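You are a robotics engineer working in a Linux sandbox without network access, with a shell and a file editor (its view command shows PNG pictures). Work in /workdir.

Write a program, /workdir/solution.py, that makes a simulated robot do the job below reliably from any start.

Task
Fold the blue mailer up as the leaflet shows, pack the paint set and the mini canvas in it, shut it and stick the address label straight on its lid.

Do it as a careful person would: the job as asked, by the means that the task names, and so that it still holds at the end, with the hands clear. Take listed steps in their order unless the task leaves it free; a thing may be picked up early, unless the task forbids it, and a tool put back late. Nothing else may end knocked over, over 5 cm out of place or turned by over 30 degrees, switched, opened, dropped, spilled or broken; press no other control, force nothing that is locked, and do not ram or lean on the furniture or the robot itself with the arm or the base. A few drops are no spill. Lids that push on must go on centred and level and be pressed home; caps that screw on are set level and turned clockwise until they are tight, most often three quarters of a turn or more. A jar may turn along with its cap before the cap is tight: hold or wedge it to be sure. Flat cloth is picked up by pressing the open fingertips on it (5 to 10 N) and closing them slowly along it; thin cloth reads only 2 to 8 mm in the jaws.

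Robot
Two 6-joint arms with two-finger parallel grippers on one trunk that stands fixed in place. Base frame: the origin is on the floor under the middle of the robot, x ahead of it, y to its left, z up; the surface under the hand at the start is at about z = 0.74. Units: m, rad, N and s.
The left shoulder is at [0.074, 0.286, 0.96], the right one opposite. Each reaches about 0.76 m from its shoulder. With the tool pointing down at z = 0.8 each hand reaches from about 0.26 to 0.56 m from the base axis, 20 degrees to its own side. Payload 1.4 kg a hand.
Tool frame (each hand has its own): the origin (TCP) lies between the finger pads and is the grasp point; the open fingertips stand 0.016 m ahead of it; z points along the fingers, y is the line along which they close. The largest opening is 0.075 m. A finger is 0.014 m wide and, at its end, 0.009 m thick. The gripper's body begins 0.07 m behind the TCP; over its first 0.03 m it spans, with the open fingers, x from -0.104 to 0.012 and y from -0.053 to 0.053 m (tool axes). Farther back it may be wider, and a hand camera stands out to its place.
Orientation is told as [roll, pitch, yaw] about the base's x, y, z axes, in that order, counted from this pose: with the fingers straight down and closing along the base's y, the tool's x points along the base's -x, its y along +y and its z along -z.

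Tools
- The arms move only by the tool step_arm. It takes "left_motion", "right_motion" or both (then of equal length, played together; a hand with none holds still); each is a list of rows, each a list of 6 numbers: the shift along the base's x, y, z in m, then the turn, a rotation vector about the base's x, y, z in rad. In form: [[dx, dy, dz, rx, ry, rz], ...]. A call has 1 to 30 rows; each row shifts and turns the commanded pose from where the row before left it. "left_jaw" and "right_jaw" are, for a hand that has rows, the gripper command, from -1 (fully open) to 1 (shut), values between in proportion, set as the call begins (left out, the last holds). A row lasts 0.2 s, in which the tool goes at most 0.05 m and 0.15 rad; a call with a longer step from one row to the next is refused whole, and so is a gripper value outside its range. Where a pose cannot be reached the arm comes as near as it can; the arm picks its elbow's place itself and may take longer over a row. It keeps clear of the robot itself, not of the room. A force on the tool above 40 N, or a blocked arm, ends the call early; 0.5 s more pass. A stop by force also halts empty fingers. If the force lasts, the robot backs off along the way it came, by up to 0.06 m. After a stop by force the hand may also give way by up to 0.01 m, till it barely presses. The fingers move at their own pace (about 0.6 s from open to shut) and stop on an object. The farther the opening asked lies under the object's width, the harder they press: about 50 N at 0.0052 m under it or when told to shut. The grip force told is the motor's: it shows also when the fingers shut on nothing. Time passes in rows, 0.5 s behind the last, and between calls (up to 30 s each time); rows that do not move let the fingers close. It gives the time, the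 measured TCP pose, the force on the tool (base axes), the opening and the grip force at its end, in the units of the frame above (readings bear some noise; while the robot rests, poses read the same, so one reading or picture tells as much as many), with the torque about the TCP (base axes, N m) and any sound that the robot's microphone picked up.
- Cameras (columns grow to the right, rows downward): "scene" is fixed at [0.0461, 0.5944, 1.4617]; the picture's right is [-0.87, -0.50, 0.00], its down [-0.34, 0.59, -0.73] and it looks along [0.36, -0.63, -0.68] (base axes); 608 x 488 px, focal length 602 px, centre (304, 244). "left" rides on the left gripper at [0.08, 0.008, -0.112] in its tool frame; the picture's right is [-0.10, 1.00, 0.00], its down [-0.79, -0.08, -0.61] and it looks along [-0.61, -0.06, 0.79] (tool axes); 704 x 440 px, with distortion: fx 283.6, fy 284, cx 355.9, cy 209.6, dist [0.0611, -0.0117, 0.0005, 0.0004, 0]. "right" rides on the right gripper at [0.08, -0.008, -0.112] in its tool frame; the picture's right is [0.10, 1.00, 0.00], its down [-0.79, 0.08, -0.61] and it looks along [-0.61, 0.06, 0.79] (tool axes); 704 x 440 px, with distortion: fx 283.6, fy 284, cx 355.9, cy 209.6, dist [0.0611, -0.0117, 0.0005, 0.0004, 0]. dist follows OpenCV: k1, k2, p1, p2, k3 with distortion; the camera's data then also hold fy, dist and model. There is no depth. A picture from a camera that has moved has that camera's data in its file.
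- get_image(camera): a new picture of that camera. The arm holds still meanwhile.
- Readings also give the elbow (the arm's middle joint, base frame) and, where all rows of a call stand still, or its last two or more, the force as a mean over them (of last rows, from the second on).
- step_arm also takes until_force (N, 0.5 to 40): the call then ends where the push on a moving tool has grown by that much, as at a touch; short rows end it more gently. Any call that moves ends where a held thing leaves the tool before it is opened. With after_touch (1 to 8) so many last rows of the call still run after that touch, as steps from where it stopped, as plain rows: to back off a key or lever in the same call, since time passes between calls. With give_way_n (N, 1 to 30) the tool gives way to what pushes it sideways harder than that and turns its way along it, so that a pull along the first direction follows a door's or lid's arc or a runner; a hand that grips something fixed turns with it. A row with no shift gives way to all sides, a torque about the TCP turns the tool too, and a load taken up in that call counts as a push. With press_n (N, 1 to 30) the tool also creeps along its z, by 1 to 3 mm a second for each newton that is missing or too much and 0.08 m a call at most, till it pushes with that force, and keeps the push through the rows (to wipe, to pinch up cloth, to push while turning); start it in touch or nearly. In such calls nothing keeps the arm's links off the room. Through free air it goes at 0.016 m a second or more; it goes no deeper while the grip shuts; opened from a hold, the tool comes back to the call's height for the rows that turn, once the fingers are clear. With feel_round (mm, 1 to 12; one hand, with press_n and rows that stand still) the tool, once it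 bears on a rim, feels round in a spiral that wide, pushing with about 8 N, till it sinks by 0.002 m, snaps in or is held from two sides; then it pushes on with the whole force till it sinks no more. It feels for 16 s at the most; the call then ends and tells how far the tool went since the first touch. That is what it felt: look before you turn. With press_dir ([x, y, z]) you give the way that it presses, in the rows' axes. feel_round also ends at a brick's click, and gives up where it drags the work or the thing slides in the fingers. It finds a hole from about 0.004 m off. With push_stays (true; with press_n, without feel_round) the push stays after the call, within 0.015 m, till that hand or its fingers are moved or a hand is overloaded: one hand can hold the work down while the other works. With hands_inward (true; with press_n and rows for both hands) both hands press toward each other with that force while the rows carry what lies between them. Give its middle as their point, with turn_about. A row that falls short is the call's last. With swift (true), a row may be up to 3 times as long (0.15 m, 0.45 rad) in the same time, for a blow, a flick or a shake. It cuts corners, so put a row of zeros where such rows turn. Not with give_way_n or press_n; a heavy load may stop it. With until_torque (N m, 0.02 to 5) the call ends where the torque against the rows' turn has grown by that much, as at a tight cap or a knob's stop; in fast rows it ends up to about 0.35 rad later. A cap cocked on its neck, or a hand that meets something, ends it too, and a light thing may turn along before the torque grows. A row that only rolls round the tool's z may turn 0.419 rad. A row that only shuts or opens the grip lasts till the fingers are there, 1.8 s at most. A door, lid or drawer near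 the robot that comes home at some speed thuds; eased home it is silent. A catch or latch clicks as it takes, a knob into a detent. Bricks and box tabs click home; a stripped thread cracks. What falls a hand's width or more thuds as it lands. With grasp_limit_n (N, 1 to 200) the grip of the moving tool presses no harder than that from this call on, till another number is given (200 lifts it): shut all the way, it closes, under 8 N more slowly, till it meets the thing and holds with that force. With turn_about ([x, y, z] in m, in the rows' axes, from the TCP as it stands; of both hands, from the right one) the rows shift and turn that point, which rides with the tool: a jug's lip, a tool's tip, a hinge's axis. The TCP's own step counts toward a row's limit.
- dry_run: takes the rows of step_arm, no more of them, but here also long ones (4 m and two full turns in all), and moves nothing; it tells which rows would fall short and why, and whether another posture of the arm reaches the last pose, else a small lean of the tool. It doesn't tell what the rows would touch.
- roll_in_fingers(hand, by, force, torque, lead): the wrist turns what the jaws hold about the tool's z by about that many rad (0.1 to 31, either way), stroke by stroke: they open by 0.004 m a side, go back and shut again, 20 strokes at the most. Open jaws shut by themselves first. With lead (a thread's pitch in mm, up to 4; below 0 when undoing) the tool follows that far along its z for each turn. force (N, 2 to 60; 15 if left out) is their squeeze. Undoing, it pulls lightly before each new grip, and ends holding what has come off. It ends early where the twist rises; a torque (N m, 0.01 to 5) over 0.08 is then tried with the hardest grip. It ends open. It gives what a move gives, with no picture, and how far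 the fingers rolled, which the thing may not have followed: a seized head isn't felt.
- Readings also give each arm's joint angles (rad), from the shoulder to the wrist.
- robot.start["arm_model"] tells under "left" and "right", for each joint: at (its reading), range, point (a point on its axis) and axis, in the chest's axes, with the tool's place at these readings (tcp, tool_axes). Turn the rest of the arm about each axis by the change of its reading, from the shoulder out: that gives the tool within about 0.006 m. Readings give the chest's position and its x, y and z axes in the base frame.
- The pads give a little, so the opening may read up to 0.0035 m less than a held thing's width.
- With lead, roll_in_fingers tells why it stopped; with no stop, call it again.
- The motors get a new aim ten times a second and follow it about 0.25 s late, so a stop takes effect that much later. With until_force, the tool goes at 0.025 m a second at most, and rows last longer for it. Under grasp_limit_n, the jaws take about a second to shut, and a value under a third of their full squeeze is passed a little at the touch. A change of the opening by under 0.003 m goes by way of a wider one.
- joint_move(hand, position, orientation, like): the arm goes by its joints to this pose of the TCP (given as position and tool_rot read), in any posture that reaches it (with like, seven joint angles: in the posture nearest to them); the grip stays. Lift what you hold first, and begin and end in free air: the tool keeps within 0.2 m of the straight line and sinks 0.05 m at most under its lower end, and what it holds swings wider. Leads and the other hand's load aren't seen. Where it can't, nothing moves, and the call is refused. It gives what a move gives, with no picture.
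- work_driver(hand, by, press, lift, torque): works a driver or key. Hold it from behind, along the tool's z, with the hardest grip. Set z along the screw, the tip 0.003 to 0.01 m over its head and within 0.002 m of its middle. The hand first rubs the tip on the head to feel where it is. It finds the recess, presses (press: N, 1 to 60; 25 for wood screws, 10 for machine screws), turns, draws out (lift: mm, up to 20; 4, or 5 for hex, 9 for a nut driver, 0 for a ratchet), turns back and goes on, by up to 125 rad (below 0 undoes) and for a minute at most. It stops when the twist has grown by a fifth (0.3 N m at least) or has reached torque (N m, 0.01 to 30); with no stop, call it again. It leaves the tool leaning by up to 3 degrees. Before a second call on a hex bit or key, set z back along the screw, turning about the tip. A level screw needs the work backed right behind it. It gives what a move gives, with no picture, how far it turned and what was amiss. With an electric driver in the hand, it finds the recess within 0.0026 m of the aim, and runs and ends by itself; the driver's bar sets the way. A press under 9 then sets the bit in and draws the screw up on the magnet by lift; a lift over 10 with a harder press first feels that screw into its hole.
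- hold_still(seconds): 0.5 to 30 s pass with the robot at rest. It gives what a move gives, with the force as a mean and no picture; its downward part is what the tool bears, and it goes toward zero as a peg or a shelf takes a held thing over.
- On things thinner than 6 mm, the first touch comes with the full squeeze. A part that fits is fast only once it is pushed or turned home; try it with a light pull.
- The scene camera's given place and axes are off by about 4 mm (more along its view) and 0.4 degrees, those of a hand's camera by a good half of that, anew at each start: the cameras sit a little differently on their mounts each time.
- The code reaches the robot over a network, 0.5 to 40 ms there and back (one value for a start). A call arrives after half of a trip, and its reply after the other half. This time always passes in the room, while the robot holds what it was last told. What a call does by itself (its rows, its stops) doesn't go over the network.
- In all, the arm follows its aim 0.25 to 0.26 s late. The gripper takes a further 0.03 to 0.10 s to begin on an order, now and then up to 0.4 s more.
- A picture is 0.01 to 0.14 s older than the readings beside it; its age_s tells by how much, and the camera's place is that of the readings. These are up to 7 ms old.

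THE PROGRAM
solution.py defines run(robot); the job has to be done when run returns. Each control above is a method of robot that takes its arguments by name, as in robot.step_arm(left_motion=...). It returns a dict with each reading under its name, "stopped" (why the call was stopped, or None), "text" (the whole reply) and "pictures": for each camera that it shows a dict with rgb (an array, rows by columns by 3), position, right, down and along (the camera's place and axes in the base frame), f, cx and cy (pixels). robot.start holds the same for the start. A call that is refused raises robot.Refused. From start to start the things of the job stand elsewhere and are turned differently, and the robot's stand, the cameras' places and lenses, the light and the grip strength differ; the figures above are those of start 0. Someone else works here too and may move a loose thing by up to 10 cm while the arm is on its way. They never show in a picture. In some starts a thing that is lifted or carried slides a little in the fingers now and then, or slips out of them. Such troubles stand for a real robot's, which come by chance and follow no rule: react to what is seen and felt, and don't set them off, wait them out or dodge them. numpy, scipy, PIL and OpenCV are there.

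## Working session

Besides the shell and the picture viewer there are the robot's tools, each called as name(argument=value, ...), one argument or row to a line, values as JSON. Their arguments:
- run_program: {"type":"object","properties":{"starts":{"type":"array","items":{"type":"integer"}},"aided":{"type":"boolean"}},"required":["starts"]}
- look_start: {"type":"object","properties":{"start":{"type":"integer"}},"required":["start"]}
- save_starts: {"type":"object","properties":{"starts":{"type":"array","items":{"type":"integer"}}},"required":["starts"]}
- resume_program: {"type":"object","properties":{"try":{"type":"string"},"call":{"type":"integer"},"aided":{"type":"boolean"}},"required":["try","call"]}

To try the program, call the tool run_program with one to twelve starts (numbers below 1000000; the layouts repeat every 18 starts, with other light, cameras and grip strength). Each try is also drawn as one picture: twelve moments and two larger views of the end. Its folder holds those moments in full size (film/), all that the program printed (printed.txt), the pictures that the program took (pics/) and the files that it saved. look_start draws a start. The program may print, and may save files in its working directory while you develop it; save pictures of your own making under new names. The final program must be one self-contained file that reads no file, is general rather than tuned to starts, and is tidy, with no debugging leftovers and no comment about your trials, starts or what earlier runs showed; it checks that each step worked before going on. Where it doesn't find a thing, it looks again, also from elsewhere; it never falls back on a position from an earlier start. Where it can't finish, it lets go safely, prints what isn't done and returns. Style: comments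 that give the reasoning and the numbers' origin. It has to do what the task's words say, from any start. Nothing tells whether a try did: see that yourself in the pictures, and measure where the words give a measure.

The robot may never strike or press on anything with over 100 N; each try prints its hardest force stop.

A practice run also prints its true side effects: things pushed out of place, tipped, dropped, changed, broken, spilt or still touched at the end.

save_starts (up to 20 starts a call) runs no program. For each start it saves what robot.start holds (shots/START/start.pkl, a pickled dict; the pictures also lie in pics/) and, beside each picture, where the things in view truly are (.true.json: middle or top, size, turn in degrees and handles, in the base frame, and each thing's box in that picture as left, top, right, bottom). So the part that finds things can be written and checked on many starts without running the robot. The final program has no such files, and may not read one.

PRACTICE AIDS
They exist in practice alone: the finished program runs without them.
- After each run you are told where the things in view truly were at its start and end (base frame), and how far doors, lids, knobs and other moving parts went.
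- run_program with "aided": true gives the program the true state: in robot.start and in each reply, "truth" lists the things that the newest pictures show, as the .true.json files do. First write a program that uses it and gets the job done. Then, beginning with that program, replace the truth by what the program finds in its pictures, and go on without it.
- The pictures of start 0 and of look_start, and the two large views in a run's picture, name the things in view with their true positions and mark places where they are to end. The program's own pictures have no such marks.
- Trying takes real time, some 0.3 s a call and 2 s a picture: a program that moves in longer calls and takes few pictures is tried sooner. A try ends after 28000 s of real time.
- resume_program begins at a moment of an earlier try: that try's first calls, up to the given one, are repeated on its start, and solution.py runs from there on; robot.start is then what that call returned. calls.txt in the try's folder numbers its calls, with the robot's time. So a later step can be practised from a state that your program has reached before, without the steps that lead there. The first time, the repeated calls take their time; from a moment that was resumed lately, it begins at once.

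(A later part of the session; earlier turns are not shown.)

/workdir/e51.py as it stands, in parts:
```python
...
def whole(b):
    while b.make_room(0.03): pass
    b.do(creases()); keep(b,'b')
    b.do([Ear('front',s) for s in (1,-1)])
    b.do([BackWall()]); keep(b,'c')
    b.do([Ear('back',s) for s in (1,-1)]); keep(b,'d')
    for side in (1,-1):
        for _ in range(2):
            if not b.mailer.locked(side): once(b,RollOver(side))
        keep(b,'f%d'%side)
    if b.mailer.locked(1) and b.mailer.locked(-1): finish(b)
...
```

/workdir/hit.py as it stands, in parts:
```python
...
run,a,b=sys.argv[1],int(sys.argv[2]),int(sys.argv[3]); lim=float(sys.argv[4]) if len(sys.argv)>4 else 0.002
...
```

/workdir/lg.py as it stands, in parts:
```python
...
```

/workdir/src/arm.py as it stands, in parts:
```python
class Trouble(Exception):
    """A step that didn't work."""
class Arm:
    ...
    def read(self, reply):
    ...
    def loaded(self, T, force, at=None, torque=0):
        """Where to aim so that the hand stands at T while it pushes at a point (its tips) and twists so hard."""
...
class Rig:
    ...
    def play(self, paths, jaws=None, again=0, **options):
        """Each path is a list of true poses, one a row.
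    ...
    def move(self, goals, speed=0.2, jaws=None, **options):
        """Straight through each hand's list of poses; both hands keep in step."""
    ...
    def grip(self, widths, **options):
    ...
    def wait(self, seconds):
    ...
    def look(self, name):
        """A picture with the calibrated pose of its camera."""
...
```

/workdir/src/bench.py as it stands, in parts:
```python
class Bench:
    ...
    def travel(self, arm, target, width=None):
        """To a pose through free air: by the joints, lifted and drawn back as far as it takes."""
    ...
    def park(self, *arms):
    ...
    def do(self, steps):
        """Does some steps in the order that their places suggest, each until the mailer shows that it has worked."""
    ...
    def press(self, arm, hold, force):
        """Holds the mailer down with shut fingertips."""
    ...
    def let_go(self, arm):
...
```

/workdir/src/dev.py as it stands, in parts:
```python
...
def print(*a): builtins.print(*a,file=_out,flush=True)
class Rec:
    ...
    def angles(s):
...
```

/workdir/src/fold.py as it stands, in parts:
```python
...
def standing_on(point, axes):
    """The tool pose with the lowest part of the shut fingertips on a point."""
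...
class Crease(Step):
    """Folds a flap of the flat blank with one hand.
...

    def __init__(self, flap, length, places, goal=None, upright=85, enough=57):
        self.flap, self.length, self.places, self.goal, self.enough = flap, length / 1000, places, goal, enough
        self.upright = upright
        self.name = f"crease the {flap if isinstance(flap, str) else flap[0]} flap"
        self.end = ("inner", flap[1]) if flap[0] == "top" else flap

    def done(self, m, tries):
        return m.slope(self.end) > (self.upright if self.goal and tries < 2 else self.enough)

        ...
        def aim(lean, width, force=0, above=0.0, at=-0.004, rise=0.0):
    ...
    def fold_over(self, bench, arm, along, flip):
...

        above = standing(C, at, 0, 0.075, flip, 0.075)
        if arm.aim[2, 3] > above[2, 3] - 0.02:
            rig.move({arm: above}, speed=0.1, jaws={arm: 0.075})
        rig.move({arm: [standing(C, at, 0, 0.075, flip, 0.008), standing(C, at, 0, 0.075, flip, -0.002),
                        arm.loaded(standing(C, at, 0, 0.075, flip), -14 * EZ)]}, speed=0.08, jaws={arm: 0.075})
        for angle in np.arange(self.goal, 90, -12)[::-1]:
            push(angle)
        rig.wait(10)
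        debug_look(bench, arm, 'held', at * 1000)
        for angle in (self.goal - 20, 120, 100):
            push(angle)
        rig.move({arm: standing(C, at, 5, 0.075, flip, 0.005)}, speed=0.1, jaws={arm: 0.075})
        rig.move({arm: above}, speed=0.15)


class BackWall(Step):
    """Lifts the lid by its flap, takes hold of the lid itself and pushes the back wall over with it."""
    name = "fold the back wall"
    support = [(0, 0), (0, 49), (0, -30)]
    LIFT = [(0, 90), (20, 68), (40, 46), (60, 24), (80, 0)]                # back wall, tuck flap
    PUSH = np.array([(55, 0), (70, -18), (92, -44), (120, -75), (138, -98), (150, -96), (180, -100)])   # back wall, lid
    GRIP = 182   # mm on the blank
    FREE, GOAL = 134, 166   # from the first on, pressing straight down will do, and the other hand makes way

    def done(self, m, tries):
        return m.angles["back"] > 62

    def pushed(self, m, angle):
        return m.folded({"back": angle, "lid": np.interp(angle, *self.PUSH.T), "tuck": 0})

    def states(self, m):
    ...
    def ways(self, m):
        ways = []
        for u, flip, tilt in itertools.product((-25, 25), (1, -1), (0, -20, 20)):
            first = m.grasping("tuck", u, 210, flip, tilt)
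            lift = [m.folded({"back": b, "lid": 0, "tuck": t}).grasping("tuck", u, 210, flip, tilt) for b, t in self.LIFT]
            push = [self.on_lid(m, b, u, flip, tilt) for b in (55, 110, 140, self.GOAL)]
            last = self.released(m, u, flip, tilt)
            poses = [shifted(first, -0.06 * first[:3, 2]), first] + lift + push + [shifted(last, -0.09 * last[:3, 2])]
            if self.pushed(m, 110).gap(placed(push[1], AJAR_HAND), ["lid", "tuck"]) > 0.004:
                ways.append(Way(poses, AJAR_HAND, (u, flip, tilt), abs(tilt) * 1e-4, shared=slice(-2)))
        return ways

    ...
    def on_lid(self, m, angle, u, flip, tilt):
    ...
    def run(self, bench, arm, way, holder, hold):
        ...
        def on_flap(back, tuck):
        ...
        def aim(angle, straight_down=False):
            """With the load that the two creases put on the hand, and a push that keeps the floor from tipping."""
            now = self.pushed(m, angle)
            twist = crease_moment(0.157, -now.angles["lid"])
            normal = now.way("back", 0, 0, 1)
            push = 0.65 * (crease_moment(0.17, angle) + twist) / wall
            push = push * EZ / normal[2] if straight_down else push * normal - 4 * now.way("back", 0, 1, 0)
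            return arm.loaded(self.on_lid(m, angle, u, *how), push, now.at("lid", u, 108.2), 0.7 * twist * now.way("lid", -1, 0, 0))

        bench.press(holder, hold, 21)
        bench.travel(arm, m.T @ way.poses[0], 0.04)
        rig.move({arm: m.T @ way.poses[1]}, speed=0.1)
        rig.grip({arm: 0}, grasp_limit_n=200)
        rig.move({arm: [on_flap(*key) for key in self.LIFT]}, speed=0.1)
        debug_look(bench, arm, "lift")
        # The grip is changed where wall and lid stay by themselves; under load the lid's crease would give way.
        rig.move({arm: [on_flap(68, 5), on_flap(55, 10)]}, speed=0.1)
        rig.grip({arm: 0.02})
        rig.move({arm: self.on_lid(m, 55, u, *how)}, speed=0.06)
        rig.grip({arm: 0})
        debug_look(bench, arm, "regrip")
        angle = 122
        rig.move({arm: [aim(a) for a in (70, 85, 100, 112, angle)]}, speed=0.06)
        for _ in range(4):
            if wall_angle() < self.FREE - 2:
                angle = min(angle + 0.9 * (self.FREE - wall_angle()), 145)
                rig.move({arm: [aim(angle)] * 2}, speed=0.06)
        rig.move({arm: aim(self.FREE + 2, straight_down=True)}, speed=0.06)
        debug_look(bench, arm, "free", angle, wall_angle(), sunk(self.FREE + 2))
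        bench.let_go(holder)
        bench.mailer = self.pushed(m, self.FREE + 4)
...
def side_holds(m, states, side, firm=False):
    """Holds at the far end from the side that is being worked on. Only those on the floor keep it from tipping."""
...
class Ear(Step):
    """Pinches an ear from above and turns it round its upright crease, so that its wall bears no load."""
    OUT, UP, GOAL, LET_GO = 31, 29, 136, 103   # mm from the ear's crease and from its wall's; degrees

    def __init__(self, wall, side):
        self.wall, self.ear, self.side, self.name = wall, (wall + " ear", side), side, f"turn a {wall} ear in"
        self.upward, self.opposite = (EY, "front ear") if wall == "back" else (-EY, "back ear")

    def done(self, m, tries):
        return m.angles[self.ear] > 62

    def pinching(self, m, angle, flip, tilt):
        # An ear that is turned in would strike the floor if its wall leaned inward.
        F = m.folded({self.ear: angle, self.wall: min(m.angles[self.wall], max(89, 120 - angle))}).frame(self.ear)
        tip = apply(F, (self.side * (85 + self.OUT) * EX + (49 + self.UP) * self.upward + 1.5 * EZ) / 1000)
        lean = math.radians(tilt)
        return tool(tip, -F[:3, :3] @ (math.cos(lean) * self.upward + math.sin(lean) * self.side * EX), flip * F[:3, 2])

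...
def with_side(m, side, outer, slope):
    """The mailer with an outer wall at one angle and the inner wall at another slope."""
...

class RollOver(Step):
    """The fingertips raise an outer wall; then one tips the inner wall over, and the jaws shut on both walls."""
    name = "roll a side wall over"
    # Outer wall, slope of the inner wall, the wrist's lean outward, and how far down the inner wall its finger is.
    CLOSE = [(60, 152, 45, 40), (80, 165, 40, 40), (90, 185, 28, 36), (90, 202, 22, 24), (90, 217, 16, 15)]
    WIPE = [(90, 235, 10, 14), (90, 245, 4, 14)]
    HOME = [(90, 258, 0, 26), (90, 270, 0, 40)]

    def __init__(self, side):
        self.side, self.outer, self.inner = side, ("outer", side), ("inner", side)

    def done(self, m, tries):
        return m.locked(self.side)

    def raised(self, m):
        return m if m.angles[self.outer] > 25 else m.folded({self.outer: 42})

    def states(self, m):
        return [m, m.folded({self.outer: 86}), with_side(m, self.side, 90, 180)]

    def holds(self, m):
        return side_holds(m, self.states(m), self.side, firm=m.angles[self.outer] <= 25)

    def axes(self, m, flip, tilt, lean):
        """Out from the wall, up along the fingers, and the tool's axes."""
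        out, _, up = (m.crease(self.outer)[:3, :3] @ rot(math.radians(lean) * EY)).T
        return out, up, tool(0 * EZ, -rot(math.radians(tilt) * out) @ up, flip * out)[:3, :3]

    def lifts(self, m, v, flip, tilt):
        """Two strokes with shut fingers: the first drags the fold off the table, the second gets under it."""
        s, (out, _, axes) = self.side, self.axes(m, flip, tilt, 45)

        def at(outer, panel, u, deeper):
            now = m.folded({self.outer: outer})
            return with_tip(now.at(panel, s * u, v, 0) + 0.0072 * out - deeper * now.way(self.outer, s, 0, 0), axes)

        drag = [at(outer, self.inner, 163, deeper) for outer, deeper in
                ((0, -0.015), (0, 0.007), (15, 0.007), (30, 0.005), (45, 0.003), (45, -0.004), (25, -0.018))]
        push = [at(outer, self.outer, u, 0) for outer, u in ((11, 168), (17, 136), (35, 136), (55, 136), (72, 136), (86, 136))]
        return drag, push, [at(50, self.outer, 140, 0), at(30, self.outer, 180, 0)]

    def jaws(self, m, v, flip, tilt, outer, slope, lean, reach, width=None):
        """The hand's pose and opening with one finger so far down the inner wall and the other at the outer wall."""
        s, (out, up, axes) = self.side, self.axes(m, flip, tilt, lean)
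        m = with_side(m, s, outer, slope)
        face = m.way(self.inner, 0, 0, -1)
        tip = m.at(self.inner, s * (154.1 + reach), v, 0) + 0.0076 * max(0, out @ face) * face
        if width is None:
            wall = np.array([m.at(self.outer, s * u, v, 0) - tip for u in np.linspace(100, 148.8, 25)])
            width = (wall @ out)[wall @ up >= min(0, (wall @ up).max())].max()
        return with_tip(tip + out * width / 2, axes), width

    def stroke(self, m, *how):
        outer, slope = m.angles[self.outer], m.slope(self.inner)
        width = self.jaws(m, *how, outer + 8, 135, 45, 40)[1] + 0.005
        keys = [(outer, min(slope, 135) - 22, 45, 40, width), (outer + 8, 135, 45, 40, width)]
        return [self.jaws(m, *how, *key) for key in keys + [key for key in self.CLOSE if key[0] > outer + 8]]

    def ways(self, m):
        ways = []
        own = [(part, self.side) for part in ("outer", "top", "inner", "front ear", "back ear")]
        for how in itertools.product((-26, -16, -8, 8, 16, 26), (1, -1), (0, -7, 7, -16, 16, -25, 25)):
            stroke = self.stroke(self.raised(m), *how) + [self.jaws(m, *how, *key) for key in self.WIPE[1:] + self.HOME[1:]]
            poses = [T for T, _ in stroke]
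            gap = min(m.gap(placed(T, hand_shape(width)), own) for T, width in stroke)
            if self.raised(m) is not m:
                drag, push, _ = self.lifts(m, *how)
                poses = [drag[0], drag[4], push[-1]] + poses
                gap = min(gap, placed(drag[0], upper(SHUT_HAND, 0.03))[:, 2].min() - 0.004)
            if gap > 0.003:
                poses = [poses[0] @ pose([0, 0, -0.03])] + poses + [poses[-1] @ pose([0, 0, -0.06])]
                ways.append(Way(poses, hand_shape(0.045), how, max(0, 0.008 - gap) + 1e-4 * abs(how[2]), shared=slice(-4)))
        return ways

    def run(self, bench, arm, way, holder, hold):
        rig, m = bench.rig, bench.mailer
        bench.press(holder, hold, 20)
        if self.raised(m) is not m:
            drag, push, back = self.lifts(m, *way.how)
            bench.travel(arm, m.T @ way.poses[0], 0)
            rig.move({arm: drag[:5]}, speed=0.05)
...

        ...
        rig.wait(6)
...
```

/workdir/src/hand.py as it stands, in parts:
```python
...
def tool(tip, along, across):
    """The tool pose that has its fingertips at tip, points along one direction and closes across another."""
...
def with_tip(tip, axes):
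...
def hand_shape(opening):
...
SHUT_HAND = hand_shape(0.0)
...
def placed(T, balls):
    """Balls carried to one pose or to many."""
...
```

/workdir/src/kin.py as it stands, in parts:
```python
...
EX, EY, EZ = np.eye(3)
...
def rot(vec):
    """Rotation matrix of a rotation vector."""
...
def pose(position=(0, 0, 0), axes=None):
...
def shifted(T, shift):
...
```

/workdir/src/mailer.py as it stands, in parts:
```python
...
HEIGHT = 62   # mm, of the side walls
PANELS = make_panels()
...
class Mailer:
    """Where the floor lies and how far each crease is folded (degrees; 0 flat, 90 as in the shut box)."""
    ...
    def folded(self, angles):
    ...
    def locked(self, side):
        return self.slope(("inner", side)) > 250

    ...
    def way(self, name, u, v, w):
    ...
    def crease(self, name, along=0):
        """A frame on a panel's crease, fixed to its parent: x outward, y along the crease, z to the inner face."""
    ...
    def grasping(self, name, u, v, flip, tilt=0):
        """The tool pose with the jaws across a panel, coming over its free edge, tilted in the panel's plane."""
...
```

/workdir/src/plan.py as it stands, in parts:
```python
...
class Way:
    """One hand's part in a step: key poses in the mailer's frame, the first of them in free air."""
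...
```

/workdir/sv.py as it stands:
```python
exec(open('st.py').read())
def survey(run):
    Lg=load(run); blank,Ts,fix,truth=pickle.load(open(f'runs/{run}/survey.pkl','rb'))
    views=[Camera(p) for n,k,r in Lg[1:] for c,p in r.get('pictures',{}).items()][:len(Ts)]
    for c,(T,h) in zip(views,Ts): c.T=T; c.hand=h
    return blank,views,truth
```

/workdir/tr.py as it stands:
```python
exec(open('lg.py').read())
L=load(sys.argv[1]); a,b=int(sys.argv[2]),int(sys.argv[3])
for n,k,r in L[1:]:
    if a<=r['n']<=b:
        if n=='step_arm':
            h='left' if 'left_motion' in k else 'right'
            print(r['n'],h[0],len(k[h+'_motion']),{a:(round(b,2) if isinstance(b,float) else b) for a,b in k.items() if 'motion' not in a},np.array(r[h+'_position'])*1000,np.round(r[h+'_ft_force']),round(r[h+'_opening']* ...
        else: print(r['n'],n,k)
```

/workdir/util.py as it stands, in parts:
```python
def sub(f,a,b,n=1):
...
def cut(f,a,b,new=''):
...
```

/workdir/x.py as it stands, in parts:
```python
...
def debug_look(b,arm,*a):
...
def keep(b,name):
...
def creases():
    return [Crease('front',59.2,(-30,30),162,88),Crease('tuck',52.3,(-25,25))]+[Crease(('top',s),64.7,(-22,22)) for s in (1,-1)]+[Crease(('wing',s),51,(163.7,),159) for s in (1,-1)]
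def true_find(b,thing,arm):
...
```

```bash
cd /workdir; python3 tr.py 080_start5 439 472 | cut -c1-150; ls runs/080_start5/pics | tail -32 | tr '\n' ' '; cat pv.py; W=170 ./f 'lift|regrip|free|back|fold the' 080 | awk '/^## /{p=($2 ~ /start15$|start4$/)} p' | grep -v 'ear\|roll'
```

```text
439 get_image {'camera': 'left'}
440 l 14 {} [248.9 424.6 979.6] [4. 1. 1.] 32.6 
441 r 10 {'right_jaw': 1.0} [357.5 -42.8 858.2] [-5. -4.  0.] 0.0 
442 r 3 {} [372.5 -36.2 772.6] [-1.  0.  3.] 0.0 
443 r 5 {} [370.1 -39.1 754. ] [ 2.  2. 27.] 0.0 
444 l 7 {'left_jaw': -0.07} [353.5 225.8 813.1] [ 1. -0.  1.] 39.7 
445 l 3 {} [369.7 201.3 771.5] [-1.  2.  8.] 39.3 stopped in row 3 (left hand): the force on the tool passed i
446 joint_move {'hand': 'left', 'position': [0.3697, 0.2013, 0.7715], 'orientation': [-0.524, -0.3250000000000002, 0.17499999999999996], 'like': [0.05
447 joint_move {'hand': 'right', 'position': [0.3728, -0.0359, 0.758], 'orientation': [0.05800000000000001, -0.129, -0.05099999999999999], 'like': [0.
448 l 1 {} [370.1 202.  772.3] [-1. -0.  1.] 39.4 
449 r 1 {} [372.9 -35.  759.6] [-2. -2.  1.] 0.0 
450 r 6 {} [354.6 -44.7 865.8] [ 0. -1. -4.] 0.0 
451 l 6 {} [333.9 251.9 862.9] [-1. -2. -3.] 39.7 
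452 get_image {'camera': 'left'}
453 r 2 {'right_jaw': 1.0} [377.4 -44.  859.8] [-4. -2.  0.] 0.0 
454 r 3 {} [377.8 -37.5 774.3] [ 0. -0.  2.] 0.0 
455 r 5 {} [375.  -40.7 755.1] [ 1.  1. 28.] 0.0 
456 l 3 {'left_jaw': -0.07} [378.9 226.1 814.2] [-5. -0.  1.] 39.7 
457 l 3 {} [378.4 200.3 766.5] [ 0.  6. 16.] 39.6 
458 l 3 {'left_jaw': 1.0, 'grasp_limit_n': 200} [376.6 198.  763.7] [0. 2. 6.] 2.0 
459 l 16 {} [372.3  71.6 917.1] [0. 6. 2.] 2.0 
460 get_image {'camera': 'left'}
461 l 4 {} [374.4 135.7 888.1] [-2.  0.  1.] 2.0 
462 l 3 {'left_jaw': 0.47} [375.4 132.9 889. ] [1. 0. 2.] 20.1 
463 l 3 {} [373.6 140.9 860.1] [ 1. 16. 16.] 20.8 
464 l 3 {'left_jaw': 1.0} [373.5 130.9 862.6] [-1. 10. 11.] 2.3 
465 get_image {'camera': 'left'}
466 l 10 {} [371.8  73.2 843.1] [-3.  9.  8.] 7.7 
467 l 3 {} [370.9  66.2 839.1] [-1. 11. 19.] 8.1 
468 l 2 {} [371.   63.3 839.6] [ 1. 12. 21.] 8.3 
469 l 3 {} [368.3  67.4 833.2] [ 0. 11. 29.] 8.0 
470 get_image {'camera': 'left'}
471 r 5 {} [377.3 -42.3 858.2] [ 0.  1. -3.] 0.0 
472 r 10 {} [ 255.6 -413.3  985.8] [ 4. -0.  1.] 0.0 
478_left.json 478_left.png 486_left.json 486_left.png 500_left.json 500_left.png 509_left.json 509_left.png 514_left.json 514_left.png 519_left.json 519_left.png 524_left.json 524_left.png 528_left.json 528_left.png 545_left.json 545_left.png 554_left.json 554_left.png 559_left.json 559_left.png 563_left.json 563_left.png 569_left.json 569_left.png 573_left.json 573_left.png 582_right.json 582_right.png 598_left.json 598_left.png exec(open('lg.py').read())
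# pv.py run idx... : pictures counted from the end (negative) 
L=load(sys.argv[1]); P=[(r['n'],c,p['rgb']) for n,k,r in L[1:] for c,p in r.get('pictures',{}).items()]
ims=[P[int(i)][2] for i in sys.argv[2:]]; print([P[int(i)][:2] for i in sys.argv[2:]]); grid(ims,2)
## 080_start15
-- fold the back wall right (25, 1, -20) (('floor', 25, -18), (-21.801, 10.770), 0)
 lift [ 27.2 89.3 160. ] [4. 9. 0.] 2.1 51 bw=69 l=10 tf=5 
 regrip [ 25.4 130.3 110.3] [1. 2. 3.] 2.9 8 bw=51 l=5 tf=1 
 free 128.262 139.025 145.132 [27.6 68.2 77.2] [-1. 1. 15.] 2.3 51 bw=143 l=-105 rbe=-17 tf=3 
 back 171.789 171.886 167.374 [22.1 4.4 82.3] [-1. 4. 22.] 2.2 51 bw=163 lbe=-79 l=-96 rbe=-79 
Traceback (most recent call last):
## 080_start4
-- fold the back wall right (25, 1, 0) (('floor', 25, -18), (-90.0, 4.0), 0)
 lift [ 27.5 86.3 160.2] [-3. 3. 2.] 2.0 52 bw=70 l=9 tf=4 
 regrip [ 26.5 127.6 108.9] [-0. 1. 0.] 2.6 11 bw=51 l=5 tf=1 
 free 131.82 137.502 140.988 [26.1 67.9 80.6] [ 5. -2. 13.] 3.1 52 bw=138 l=-100 rbe=-7 tf=5 
 back 168 169.038 164.049 [26. 10.6 83.9] [ 0. 1. 18.] 2.4 52 bw=162 lbe=-77 l=-97 rbe=-77 tf=2 
```

```bash
cd /workdir; cat t7.py; cat build.py; cat util.py
```

```text
exec(open('sv.py').read()); import os
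def bench_for(run):
    f=f'/tmp/room_{run}.pkl'
    if not os.path.exists(f):
        blank,views,truth=survey(run)
        for c in views:
            if c.hand:
                for part in hand_parts(0.075)[:3]: c.hide(placed(c.T@inv(rig.arms[c.hand].lens()),part))
        things=loose_things()
        for t in things: t.find(views)
        room=Room.mapped(views,blank,[t.box() for t in things]); pickle.dump((blank,room.heights,room.table,[t.T for t in things]),open(f,'wb'))
    blank,h,tb,Ts=pickle.load(open(f,'rb')); b=Bench(rig); b.mailer=Mailer(blank); b.room=Room(h,tb)
    for t,T in zip(b.things,Ts): t.T=T
    b.room.set_things([t.box() for t in b.things])
    def slide(arm,way,st): print(' slide',arm.hand[0],way.how[0],len(st),end=''); b.mailer=b.mailer.moved(st[-1])
    b.slide=slide; b.look=lambda a=None:None; b.park=lambda *a:None
    return b
def fake(f): return lambda s,b,*a: setattr(b,'mailer',f(s,b.mailer)) or print(' <'+s.name.split(' ',2)[-1]+'>',end='')
Crease.run=fake(lambda s,m: m.folded({s.flap:93 if s.goal else s.enough+7}|({("front ear",1):-35,("front ear",-1):-35} if s.flap=='front' else {}) if s.end==s.flap else {s.flap:37,s.end:37}))
BackWall.run=fake(lambda s,m: m.folded({"back": 90, "lid": -56, "tuck": 30,("back ear",1):-45,("back ear",-1):-45})); Ear.run=fake(lambda s,m: m.folded({s.ear:79}))
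RollOver.run=fake(lambda s,m: with_side(m,s.side,90,270).folded({('front ear',s.side):90,('back ear',s.side):90,'front':90,'back':90}))
BendTuck.run=fake(lambda s,m: m.folded({'tuck':80,'lid':-58})); Shut.run=fake(lambda s,m: m.folded({'tuck':90,'lid':90}))
def pk(s,b,arm,way,*a): s.thing.packed=True; b.note_things(); print(' <',s.name,arm.hand,way.how,'>',end='')
Pack.run=pk
def lb(s,b,arm,way,holder,hold): s.label.packed=True; print(' <label',arm.hand,way.how,hold.how,round(math.degrees(yaw_of(s.place))),'>',end='')
StickLabel.run=lb; SmoothLabel.run=fake(lambda s,m:m)
def carry(b,thing,arm,flip,tilt,goal,lift): print(' aside',thing.name,thing.T[:2,3],goal[:2,3],arm.hand,tilt,end=''); thing.T=goal; b.note_things()
Bench.carry=carry
def debug(*a):
    if a[0]=='station' and os.environ.get('V'): print(a[1:],end='')
if __name__=='__main__':
  for run in sys.argv[1:]:
    b=bench_for(run); t=time.time(); print('\n',run,end='')
    try:
        while b.make_room(0.03): pass
        b.do(creases()); b.do([Ear('front',s) for s in (1,-1)]); b.do([BackWall()])
        b.do([Ear('back',s) for s in (1,-1)])
        b.do([RollOver(s) for s in (1,-1)])
        for s in (BendTuck(),Pack(b,b.goods[0],0),Pack(b,b.goods[1],0.018),Shut()): b.do([s])
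        b.do([StickLabel(b,0),StickLabel(b,180)]); b.do([SmoothLabel()])
    except Trouble as e: print(' !!',e)
    print(' time',round(time.time()-t),flush=True)
import resource; print('MB',resource.getrusage(0).ru_maxrss//1024)
import sys,pickle,base64
# build.py exp.py [run mark]
mods=[l.strip() for l in open('src/ORDER')]
s=''.join(open(f'src/{m}.py').read() for m in mods)
s+='\nN0=0\nSTATE=None\n'+open('src/dev.py').read()
if len(sys.argv)>2:
    m=pickle.load(open(f'runs/{sys.argv[2]}/marks.pkl','rb'))[sys.argv[3]]
    s+=f"\nSTATE=pickle.loads(base64.b64decode({base64.b64encode(pickle.dumps(m))!r}))\nN0={m['n']}\n"
    print('resume',sys.argv[2],m['n'])
s+=open(sys.argv[1]).read()
compile(s,'solution.py','exec')
open('solution.py','w').write(s)
def sub(f,a,b,n=1):
    s=open(f).read(); assert a in s,(f,a); open(f,'w').write(s.replace(a,b) if n==0 else s.replace(a,b,n))
def cut(f,a,b,new=''):
    s=open(f).read(); i=s.index(a); j=s.index(b,i) if b else len(s); open(f,'w').write(s[:i]+new+s[j:])
```

```bash
cd /workdir; cp -r src old/src_080; cat > /tmp/p.py <<'E'
exec(open('util.py').read())
f='src/fold.py'
# walls
sub(f,"""        rig.wait(10)
        debug_look(bench, arm, 'held', at * 1000)""","""        rig.wait(self.dwell if at < -self.length + 0.004 else 4)
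        debug_look(bench, arm, 'held', at * 1000)""")
sub(f,"goal=None, upright=85, enough=57):","goal=None, upright=85, dwell=10, enough=57):")
sub(f,"self.upright = upright","self.upright, self.dwell = upright, dwell")
sub(f,"(self.upright if self.goal and tries < 2 else self.enough)","(self.upright - 4 * max(0, tries - 1) if self.goal else self.enough)")
sub(f,"PUSH = np.array([(55, 0), (70, -18),","PUSH = np.array([(38, 6), (55, -7), (70, -22),")
sub(f,'grasping("tuck", u, 210,','grasping("tuck", u, self.PINCH,',0)
sub(f,"GRIP = 182   # mm on the blank","PINCH, GRIP = 215, 182   # mm on the blank")
sub(f,"for b in (55, 110, 140, self.GOAL)]","for b in (38, 110, 140, self.GOAL)]")
sub(f,"""        bench.travel(arm, m.T @ way.poses[0], 0.04)
        rig.move({arm: m.T @ way.poses[1]}, speed=0.1)
""","""        bench.travel(arm, m.T @ way.poses[0], 0.032)
        rig.move({arm: m.T @ way.poses[1]}, speed=0.05)
""")
cut(f,"        # The grip is changed where","        debug_look(bench, arm, \"regrip\")","""        # The grip is changed where wall and lid stay by themselves, or a fingertip would catch in the flap's crease.
        rig.move({arm: [on_flap(60, 8), on_flap(38, 18)]}, speed=0.1)
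        rig.grip({arm: 0.04})
        debug_look(bench, arm, "loose")
        rig.move({arm: self.on_lid(m, 38, u, *how)}, speed=0.06)
        rig.grip({arm: 0})
""")
sub(f,"for a in (70, 85, 100, 112, angle)]","for a in (55, 70, 85, 100, 112, angle)]")
sub(f,"""        rig.wait(10)
        debug_look(bench, arm, "back",""","""        rig.wait(25)
        debug_look(bench, arm, "back",""")
sub(f,"FREE, GOAL = 134, 166","FREE, GOAL = 134, 169")
sub(f,"OUT, UP, GOAL, LET_GO = 31, 29, 136, 103","OUT, UP, GOAL, LET_GO = 35, 31, 146, 106")
sub(f,"self.wall: min(m.angles[self.wall], max(89, 120 - angle))}","self.wall: np.interp(angle, (0, 40), (m.angles[self.wall], 90.5))}")
cut(f,"class RollOver(Step):",None,'''class RollOver(Step):
    """The jaws lift an outer wall by its inner one; then one finger tips that over, and the jaws shut on both."""
    name = "roll a side wall over"
    LIFT = [(20, 84), (40, 93), (59, 102)]   # outer wall, slope of the inner wall
    # The same, with the wrist's lean outward and how far down the inner wall its finger is.
    CLOSE = [(45, 152, 45, 40), (62, 155, 45, 40), (80, 165, 40, 40), (90, 185, 28, 36), (90, 202, 22, 24), (90, 217, 16, 15)]
    WIPE = [(90, 235, 10, 14), (90, 245, 4, 14)]
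    HOME = [(90, 255, 0, 24), (90, 262, 0, 34), (90, 270, 0, 44)]

    def __init__(self, side):
        self.side, self.outer, self.inner = side, ("outer", side), ("inner", side)

    def done(self, m, tries):
        return m.locked(self.side)

    def raised(self, m):
        return m if m.angles[self.outer] > 18 else m.folded({self.outer: 28})

    def states(self, m):
        return [m, m.folded({self.outer: 86}), with_side(m, self.side, 90, 180)]

    def holds(self, m):
        return side_holds(m, self.states(m), self.side, firm=self.raised(m) is not m)

    def axes(self, m, flip, tilt, lean):
        """Out from the wall, up along the fingers, and the tool's axes."""
        out, _, up = (m.crease(self.outer)[:3, :3] @ rot(math.radians(lean) * EY)).T
        return out, up, tool(0 * EZ, -rot(math.radians(tilt) * out) @ up, flip * out)[:3, :3]

    def lifting(self, m, v, flip, tilt):
        """With the inner wall pinched: where it stands, on its way up, and where it will stay."""
        rest = (m.angles[self.outer], m.slope(self.inner))
        return [with_tip(with_side(m, self.side, outer, slope).at(self.inner, self.side * 186, v),
                         self.axes(m, flip, tilt, 90 - slope)[2])
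                for outer, slope in [rest] + self.LIFT + [(30, 28 + rest[1] - rest[0])]]

    def jaws(self, m, v, flip, tilt, outer, slope, lean, reach, width=None):
        """The hand's pose and opening with one finger so far down the inner wall and the other at the outer wall."""
        s, (out, up, axes) = self.side, self.axes(m, flip, tilt, lean)
        m = with_side(m, s, outer, slope)
        face = m.way(self.inner, 0, 0, -1)
        tip = m.at(self.inner, s * (154.1 + reach), v, 0) + 0.0076 * max(0, out @ face) * face
        if width is None:
            wall = np.array([m.at(self.outer, s * u, v, 0) - tip for u in np.linspace(100, 148.8, 25)])
            width = (wall @ out)[wall @ up >= min(0, (wall @ up).max())].max()
        return with_tip(tip + out * width / 2, axes), width

    def stroke(self, m, *how):
        """From clear of the walls as they stand to where the inner one hangs over the ears."""
        outer, slope = m.angles[self.outer], m.slope(self.inner)
        lean = np.interp(slope, (170, 215), (45, 16))
        keys = [(outer, slope - 22, lean, 36)] + [(outer + 4, s, lean, 40) for s in (135, 150) if s > slope]
        width = min(0.075, self.jaws(m, *how, *keys[-1])[1] + 0.009)
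        keys = [(*key, width) for key in keys] + [key for key in self.CLOSE[:-1] if key[0] > outer + 8 and key[1] > slope]
        return [self.jaws(m, *how, *key) for key in keys + self.CLOSE[-1:]]

    def ways(self, m):
        ways = []
        own = [(part, self.side) for part in ("outer", "top", "inner", "front ear", "back ear")]
        for how in itertools.product((-26, -16, -8, 8, 16, 26), (1, -1), (0, -7, 7, -16, 16, -25, 25)):
            stroke = self.stroke(self.raised(m), *how) + [self.jaws(m, *how, *key) for key in self.WIPE[1:] + self.HOME[2:]]
            poses = [T for T, _ in stroke]
            gap = min(m.gap(placed(T, hand_shape(width)), own) for T, width in stroke)
            if self.raised(m) is not m:
                poses = self.lifting(m, *how)[::3] + poses
            if gap > 0.003:
                poses = [poses[0] @ pose([0, 0, -0.045])] + poses + [poses[-1] @ pose([0, 0, -0.06])]
                ways.append(Way(poses, hand_shape(0.045), how, max(0, 0.008 - gap) + 1e-4 * abs(how[2]), shared=slice(-4)))
        return ways

    def run(self, bench, arm, way, holder, hold):
        rig, m = bench.rig, bench.mailer
        bench.press(holder, hold, 20)
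        if self.raised(m) is not m:
            first, *lift, last = self.lifting(m, *way.how)
            bench.travel(arm, m.T @ way.poses[0], 0.032)
            rig.move({arm: first}, speed=0.1)
            rig.grip({arm: 0}, grasp_limit_n=200)
            rig.move({arm: lift}, speed=0.06)
            rig.wait(4)
            debug_look(bench, arm, 'lift')
            rig.move({arm: last}, speed=0.08)
            rig.grip({arm: 0.026})
            rig.move({arm: last @ pose([0, 0, -0.045])}, speed=0.12)
            bench.look(arm)
            m = bench.mailer
            if self.raised(m) is not m:
                raise Trouble("a side wall doesn't stay up")
        stroke = self.stroke(m, *way.how)
        bench.travel(arm, stroke[0][0] @ pose([0, 0, -0.02]), stroke[0][1])
        for T, width in stroke[:-1]:
            rig.move({arm: T}, speed=0.08, jaws={arm: width}, grasp_limit_n=50)
            debug_look(bench, arm, 'roll')
        bench.let_go(holder)
        bench.mailer = with_side(m, self.side, 90, 200)
        bench.park(holder)
        rig.move({arm: stroke[-1][0]}, speed=0.08, jaws={arm: stroke[-1][1]})
        self.lock(bench, arm, way.how)

    def lock(self, bench, arm, how):
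        rig, clicks, m = bench.rig, bench.rig.clicks, bench.mailer
        debug_look(bench, arm, 'over')
        T, width = self.jaws(m, *how, *self.WIPE[0])
        rig.move({arm: T}, speed=0.03, jaws={arm: width})
        rig.move({arm: self.jaws(m, *how, *self.WIPE[1], width)[0]}, speed=0.03)
        rig.wait(6)
        debug_look(bench, arm, 'wipe', round(width * 1000, 1))
        rig.move({arm: [self.jaws(m, *how, *key, width)[0] for key in self.HOME[:2]]}, speed=0.04)
        debug_look(bench, arm, 'ride')
        for squeeze in (12, 18):
            top, home = (self.jaws(m, *how, 90, 270, 0, depth)[0] for depth in (34, 42))
            rig.play({arm: [top] * 7}, {arm: 0}, grasp_limit_n=squeeze)
            debug_look(bench, arm, 'clamp')
            rig.move({arm: arm.loaded(home, -1.3 * squeeze * EZ)}, speed=0.02)
            debug_look(bench, arm, 'drag')
            if rig.clicks > clicks or squeeze == 18:
                break
            rig.move({arm: home}, speed=0.05)
            rig.grip({arm: 0.018})
            debug_look(bench, arm, 'eased')
        rig.move({arm: home}, speed=0.05)
        rig.grip({arm: 0.06})
        rig.move({arm: shifted(arm.aim, 0.07 * EZ)}, speed=0.1)
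        bench.look(arm)
        m = bench.mailer
        if m.locked(self.side):
            top = standing_on(m.at("floor", self.side * 84, how[0] / 2, HEIGHT), arm.aim[:3, :3])
            rig.move({arm: [shifted(top, 0.02 * EZ)] * 4}, jaws={arm: 0}, grasp_limit_n=200)
            for force in (12, 24):
                rig.move({arm: [shifted(top, -0.002 * EZ)] * (force == 12) + [arm.loaded(top, -force * EZ)]}, speed=0.04)
                debug_look(bench, arm, 'pressed')
            rig.wait(5)
            rig.move({arm: [top, shifted(top, 0.04 * EZ)]}, speed=0.1)
            bench.look(arm)
''')
sub('src/mailer.py','return self.slope(("inner", side)) > 250','return self.slope(("inner", side)) > 263')
sub('x.py',"Crease('front',59.2,(-30,30),162,88)","Crease('front',59.2,(-30,30),168,92,25)")
sub('t7.py',"b.do([Ear('front',s) for s in (1,-1)]); b.do([BackWall()])\n        b.do([Ear('back',s) for s in (1,-1)])","b.do([BackWall()])\n        b.do([Ear(w,s) for w in ('front','back') for s in (1,-1)])")
sub('t7.py',"s.flap:93 if","s.flap:95 if")
sub('e51.py',"""    b.do([Ear('front',s) for s in (1,-1)])
    b.do([BackWall()]); keep(b,'c')
    b.do([Ear('back',s) for s in (1,-1)]); keep(b,'d')""","""    b.do([BackWall()]); keep(b,'c')
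    b.do([Ear(w,s) for w in ('front','back') for s in (1,-1)]); keep(b,'d')""")
E
python3 /tmp/p.py; (timeout 500 python3 t7.py 073_start2 073_start5 073_start11 074_start0 074_start1 > /tmp/a.txt 2>&1 &  timeout 500 python3 t7.py 073_start12 074_start4 074_start8 074_start10 074_start14 074_start15 > /tmp/b.txt 2>&1; wait); cat /tmp/a.txt /tmp/b.txt | sed 's/<[a-z]* [a-z]* flap>//g; s/<label.*>/<label>/' | cut -c1-520
```

```text
 073_start2 <top flap> <top flap> slide r ('inner', -1) 21 <front flap> <tuck flap> <wing flap> <wing flap> <back wall> slide r ('inner', -1) 4 <back ear in> slide r ('inner', -1) 5 <back ear in> aside paint set [ 0.39 -0.41] [ 0.42 -0.48] right 0 aside canvas [ 0.25 -0.45] [ 0.5  -0.56] right -12 !! there is no room to turn a front ear in
 time 23

 073_start5 aside canvas [ 0.44 -0.15] [ 0.56 -0.36] right -12 <top flap> <top flap> slide l ('inner', 1) 14 <tuck flap> <wing flap> <front flap> <wing flap> <back wall> slide l ('inner', 1) 5 <back ear in> slide l ('inner', 1) 6 <back ear in> aside paint set [ 0.45 -0.28] [ 0.36 -0.32] right 12 !! there is no room to turn a front ear in
 time 22

 073_start11 aside canvas [ 0.45 -0.28] [ 0.44 -0.48] right -12 aside paint set [ 0.33 -0.38] [ 0.34 -0.44] right 0 <tuck flap> slide r tuck 25 <front flap> <wing flap> <wing flap> slide r tuck 26 <top flap> <top flap> slide r ('wing', -1) 10 <back wall> slide r ('inner', 1) 15 <back ear in> slide r ('inner', -1) 8 <back ear in> !! there is no room to turn a front ear in
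 time 26

 074_start0 aside paint set [ 0.38 -0.27] [ 0.5  -0.46] right 0 <top flap> <top flap> slide r ('inner', 1) 4 <front flap> slide r ('inner', 1) 13 <tuck flap> slide l ('inner', 1) 16 <wing flap> <wing flap> <back wall> slide l ('inner', 1) 4 <back ear in> slide l ('inner', 1) 6 <back ear in> !! there is no room to turn a front ear in
 time 26

 074_start1 aside paint set [ 0.56 -0.3 ] [ 0.52 -0.48] right 0 slide r floor 13 <top flap> <wing flap> <front flap> <wing flap> <tuck flap> slide r ('wing', -1) 6 <top flap> slide r ('wing', -1) 4 <back wall> <back ear in> slide l front 14 <back ear in> !! there is no room to turn a front ear in
 time 26
MB 699

 073_start12 aside paint set [ 0.43 -0.34] [ 0.46 -0.48] right 0 <top flap> <wing flap> slide r ('wing', -1) 7 <wing flap> slide l ('wing', -1) 8 <top flap> <tuck flap> <front flap> <back wall> slide r ('inner', 1) 12 <back ear in> slide r ('inner', -1) 5 <back ear in> !! there is no room to turn a front ear in
 time 25

 074_start4 <top flap> <tuck flap> slide r ('inner', 1) 9 <front flap> <top flap> <wing flap> slide r ('wing', -1) 11 <wing flap> <back wall> <back ear in> slide l ('inner', 1) 11 <back ear in> aside canvas [ 0.46 -0.3 ] [ 0.34 -0.34] right 0 aside paint set [ 0.48 -0.4 ] [ 0.54 -0.46] right -24 !! there is no room to turn a front ear in
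 time 21

 074_start8 <top flap> <top flap> slide l ('inner', 1) 20 <front flap> <wing flap> <wing flap> <tuck flap> <back wall> slide l ('inner', 1) 3 <back ear in> slide l ('inner', 1) 7 <back ear in> aside paint set [ 0.42 -0.22] [ 0.56 -0.42] right 0 aside canvas [ 0.32 -0.24] [0.32 0.38] left -36 !! there is no room to turn a front ear in
 time 25

 074_start10 slide r floor 7 <front flap> <wing flap> <tuck flap> <top flap> <wing flap> slide r ('wing', -1) 4 <top flap> <back wall> slide r ('inner', -1) 6 <back ear in> slide r ('inner', -1) 5 <back ear in> aside paint set [ 0.5 -0.4] [ 0.52 -0.46] right 0 !! there is no room to turn a front ear in
 time 25

 074_start14 aside canvas [ 0.24 -0.45] [ 0.42 -0.54] right -36 <tuck flap> slide r tuck 10 <top flap> <front flap> <wing flap> slide r ('inner', -1) 7 <top flap> slide r ('inner', 1) 16 <wing flap> <back wall> slide r ('inner', 1) 8 <back ear in> slide r ('inner', -1) 5 <back ear in> aside paint set [ 0.48 -0.44] [ 0.5  -0.48] right 0 !! there is no room to turn a front ear in
 time 23

 074_start15 <front flap> slide r front 11 <tuck flap> <top flap> <wing flap> slide r ('inner', 1) 11 <top flap> slide l ('inner', -1) 16 <wing flap> <back wall> slide l front 9 <back ear in> slide l ('inner', 1) 6 <back ear in> aside paint set [ 0.23 -0.21] [ 0.48 -0.42] right 12 aside canvas [ 0.36 -0.31] [ 0.38 -0.38] right 0 !! there is no room to turn a front ear in
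 time 23
MB 716
```

```bash
cd /workdir; cat > /tmp/t.py <<'E'
exec(open('t7.py').read().split("if __name__")[0])
base={'front':94,'back':92,'lid':-56,'tuck':20}|{(k,s):v for s in (1,-1) for k,v in (('wing',96),('top',37),('inner',37),('front ear',-40),('back ear',-45))}
def table(wall,extra):
    m=Mailer(np.eye(4),base|extra); e=Ear(wall,1)
    for goal,out,up in ((136,31,29),(142,33,30),(146,35,31),(146,33,33)):
        Ear.GOAL,Ear.OUT,Ear.UP=goal,out,up; ws=e.ways(m)
        print(wall,list(extra)[:1],goal,out,len(ws),sorted({(w.how[2],w.how[3]) for w in ws}))
    for flip in (1,-1):
      for tilt in (0,-14,18):
        poses=np.array([e.pinching(m,a,flip,tilt) for a in np.linspace(-40,Ear.GOAL,17)]); B=placed(poses,SHUT_HAND)
        g={n:m.gap(B,[k for k in PANELS if k!=n]) for n in PANELS if n!=e.ear}
        print('   ',flip,tilt,{str(n):(round(v.min()*1000),int(v.argmin())) for n,v in g.items() if v.min()<0.003})
table('front',{}); table('front',{('back ear',1):86,('back ear',-1):86}); table('back',{}); table('back',{('front ear',1):86,('front ear',-1):86}); table('front',{'back':0,'lid':0,'tuck':64})
E
python3 /tmp/t.py
```

```text
front [] 136 31 0 []
front [] 142 33 0 []
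front [] 146 35 0 []
front [] 146 33 0 []
    1 0 {'front': (0, 16), "('wing', 1)": (-8, 12)}
    1 -14 {'front': (-3, 16), "('wing', 1)": (-6, 14)}
    1 18 {'back': (0, 12), 'lid': (-8, 13), "('back ear', 1)": (2, 12), "('wing', 1)": (-25, 12), "('inner', 1)": (-3, 3)}
    -1 0 {'front': (-3, 13)}
    -1 -14 {'front': (-3, 8)}
    -1 18 {'front': (-3, 16), "('wing', 1)": (2, 12)}
front [('back ear', 1)] 136 31 0 []
front [('back ear', 1)] 142 33 0 []
front [('back ear', 1)] 146 35 0 []
front [('back ear', 1)] 146 33 0 []
    1 0 {'front': (0, 16), "('back ear', 1)": (2, 10), "('wing', 1)": (-8, 12)}
    1 -14 {'front': (-3, 16), "('wing', 1)": (-6, 14)}
    1 18 {'back': (0, 12), 'lid': (-8, 13), "('back ear', 1)": (-3, 12), "('wing', 1)": (-25, 12), "('inner', 1)": (-3, 3)}
    -1 0 {'front': (-3, 13)}
    -1 -14 {'front': (-3, 8)}
    -1 18 {'front': (-3, 16), "('wing', 1)": (2, 12)}
back [] 136 31 3 [(-1, -7), (-1, 0)]
back [] 142 33 3 [(-1, -7), (-1, 0)]
back [] 146 35 4 [(-1, -7), (-1, 0)]
back [] 146 33 3 [(-1, -7), (-1, 0)]
    1 0 {'back': (-3, 16), 'lid': (-4, 14), 'tuck': (-2, 14), "('wing', 1)": (-8, 9)}
    1 -14 {'back': (-3, 14), 'lid': (-8, 11), 'tuck': (-7, 6), "('wing', 1)": (-18, 9)}
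    1 18 {'back': (-1, 16), 'lid': (-1, 16), "('wing', 1)": (-8, 16)}
    -1 0 {'back': (2, 16), "('wing', 1)": (-3, 0)}
    -1 -14 {'back': (-1, 16), 'lid': (-1, 16), 'tuck': (-8, 10), "('wing', 1)": (-8, 1)}
    -1 18 {'front': (-1, 12), "('front ear', 1)": (1, 12), "('inner', 1)": (-3, 3)}
back [('front ear', 1)] 136 31 3 [(-1, -7), (-1, 0)]
back [('front ear', 1)] 142 33 3 [(-1, -7), (-1, 0)]
back [('front ear', 1)] 146 35 4 [(-1, -7), (-1, 0)]
back [('front ear', 1)] 146 33 3 [(-1, -7), (-1, 0)]
    1 0 {'back': (-3, 16), 'lid': (-4, 14), 'tuck': (-2, 14), "('wing', 1)": (-8, 9)}
    1 -14 {'back': (-3, 14), 'lid': (-8, 11), 'tuck': (-7, 6), "('wing', 1)": (-18, 9)}
    1 18 {'back': (-1, 16), 'lid': (-1, 16), "('wing', 1)": (-8, 16)}
    -1 0 {'back': (2, 16), "('front ear', 1)": (3, 10), "('wing', 1)": (-3, 0)}
    -1 -14 {'back': (-1, 16), 'lid': (-1, 16), 'tuck': (-8, 10), "('wing', 1)": (-8, 1)}
    -1 18 {'front': (-1, 12), "('front ear', 1)": (-3, 12), "('inner', 1)": (-3, 3)}
front ['back'] 136 31 7 [(1, -7), (1, 0), (1, 8)]
front ['back'] 142 33 7 [(1, -7), (1, 0), (1, 8)]
front ['back'] 146 35 7 [(1, -7), (1, 0), (1, 8)]
front ['back'] 146 33 5 [(1, 0), (1, 8)]
    1 0 {'front': (0, 16)}
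    1 -14 {'front': (-3, 16)}
    1 18 {"('inner', 1)": (-3, 3)}
    -1 0 {'front': (-3, 13)}
    -1 -14 {'front': (-3, 8)}
    -1 18 {'front': (-3, 16)}
```

```bash
cd /workdir; cat > /tmp/p.py <<'E'
exec(open('util.py').read())
sub('t7.py',"b.do([BackWall()])\n        b.do([Ear(w,s) for w in ('front','back') for s in (1,-1)])","b.do([Ear('front',s) for s in (1,-1)]); b.do([BackWall()])\n        b.do([Ear('back',s) for s in (1,-1)])")
sub('t7.py',"s.ear:79","s.ear:86")
sub('e51.py',"""    b.do([BackWall()]); keep(b,'c')
    b.do([Ear(w,s) for w in ('front','back') for s in (1,-1)]); keep(b,'d')""","""    b.do([Ear('front',s) for s in (1,-1)])
    b.do([BackWall()]); keep(b,'c')
    b.do([Ear('back',s) for s in (1,-1)]); keep(b,'d')""")
E
python3 /tmp/p.py; cat > t7all.sh <<'E'
(timeout 560 python3 t7.py 073_start2 073_start5 073_start11 074_start0 074_start1 > /tmp/a.txt 2>&1 &  timeout 560 python3 t7.py 073_start12 074_start4 074_start8 074_start10 074_start14 074_start15 > /tmp/b.txt 2>&1; wait)
cat /tmp/a.txt /tmp/b.txt | tr -d '\n' | sed 's/ 07[34]_/\n/g' | sed -E 's/<[a-z]* flap>//g; s/<label[^>]*>/<label>/; s/ slide [lr] (\([^)]*\)|[a-z]*) [0-9]*/./g; s/aside ([a-z])[a-z ]*\[[^]]*\] \[[^]]*\] [a-z]* -?[0-9]*/A\1/g; s/ +/ /g; s/<front ear in>/fe/g; s/<back ear in>/be/g; s/<side wall over>/R/g; s/<back wall>/B/; s/< pack the ([a-z])[^>]*>/P\1/g' | cut -c1-220
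E
bash t7all.sh
```

```text
start2 . . fe. fe. B. be. be. R. R Pp Pc <lid>. <label> <label down> time 76
start5 Ac . . fe. fe. B. be. be R R Pp Pc. <lid>. <label> <label down> time 78
start11 Ac Ap . . fe. fe. B. be. be. R. R. Pp Pc. <lid> <label> <label down> time 52
start0 Ap . . . . fe. fe. B. be. be R. R Pp !! there is no room to pack the canvas time 51
start1 Ap. . . fe. fe. B. be. be R R. Pp !! there is no room to pack the canvas time 44MB 629
start12 Ap . . . fe. fe. B. be. be R R Pp !! there is no room to pack the canvas time 37
start4 . . . fe. fe. B. be. be R. R Pp Pc. <lid>. <label> <label down> time 76
start8 . . fe.. fe. B. be. be R. R Pp Pc. <lid> <label> <label down> time 47
start10. . . fe. fe. B. be. be R. R Pp !! there is no room to pack the canvas time 45
start14 Ac . . . . fe. fe. B. be. be R R. Pp Pc. <lid>. <label> <label down> time 80
start15 . . . . fe.. fe. B. be. be R. R Ap Pp Pc. <lid>. <label> <label down> time 59MB 717
```

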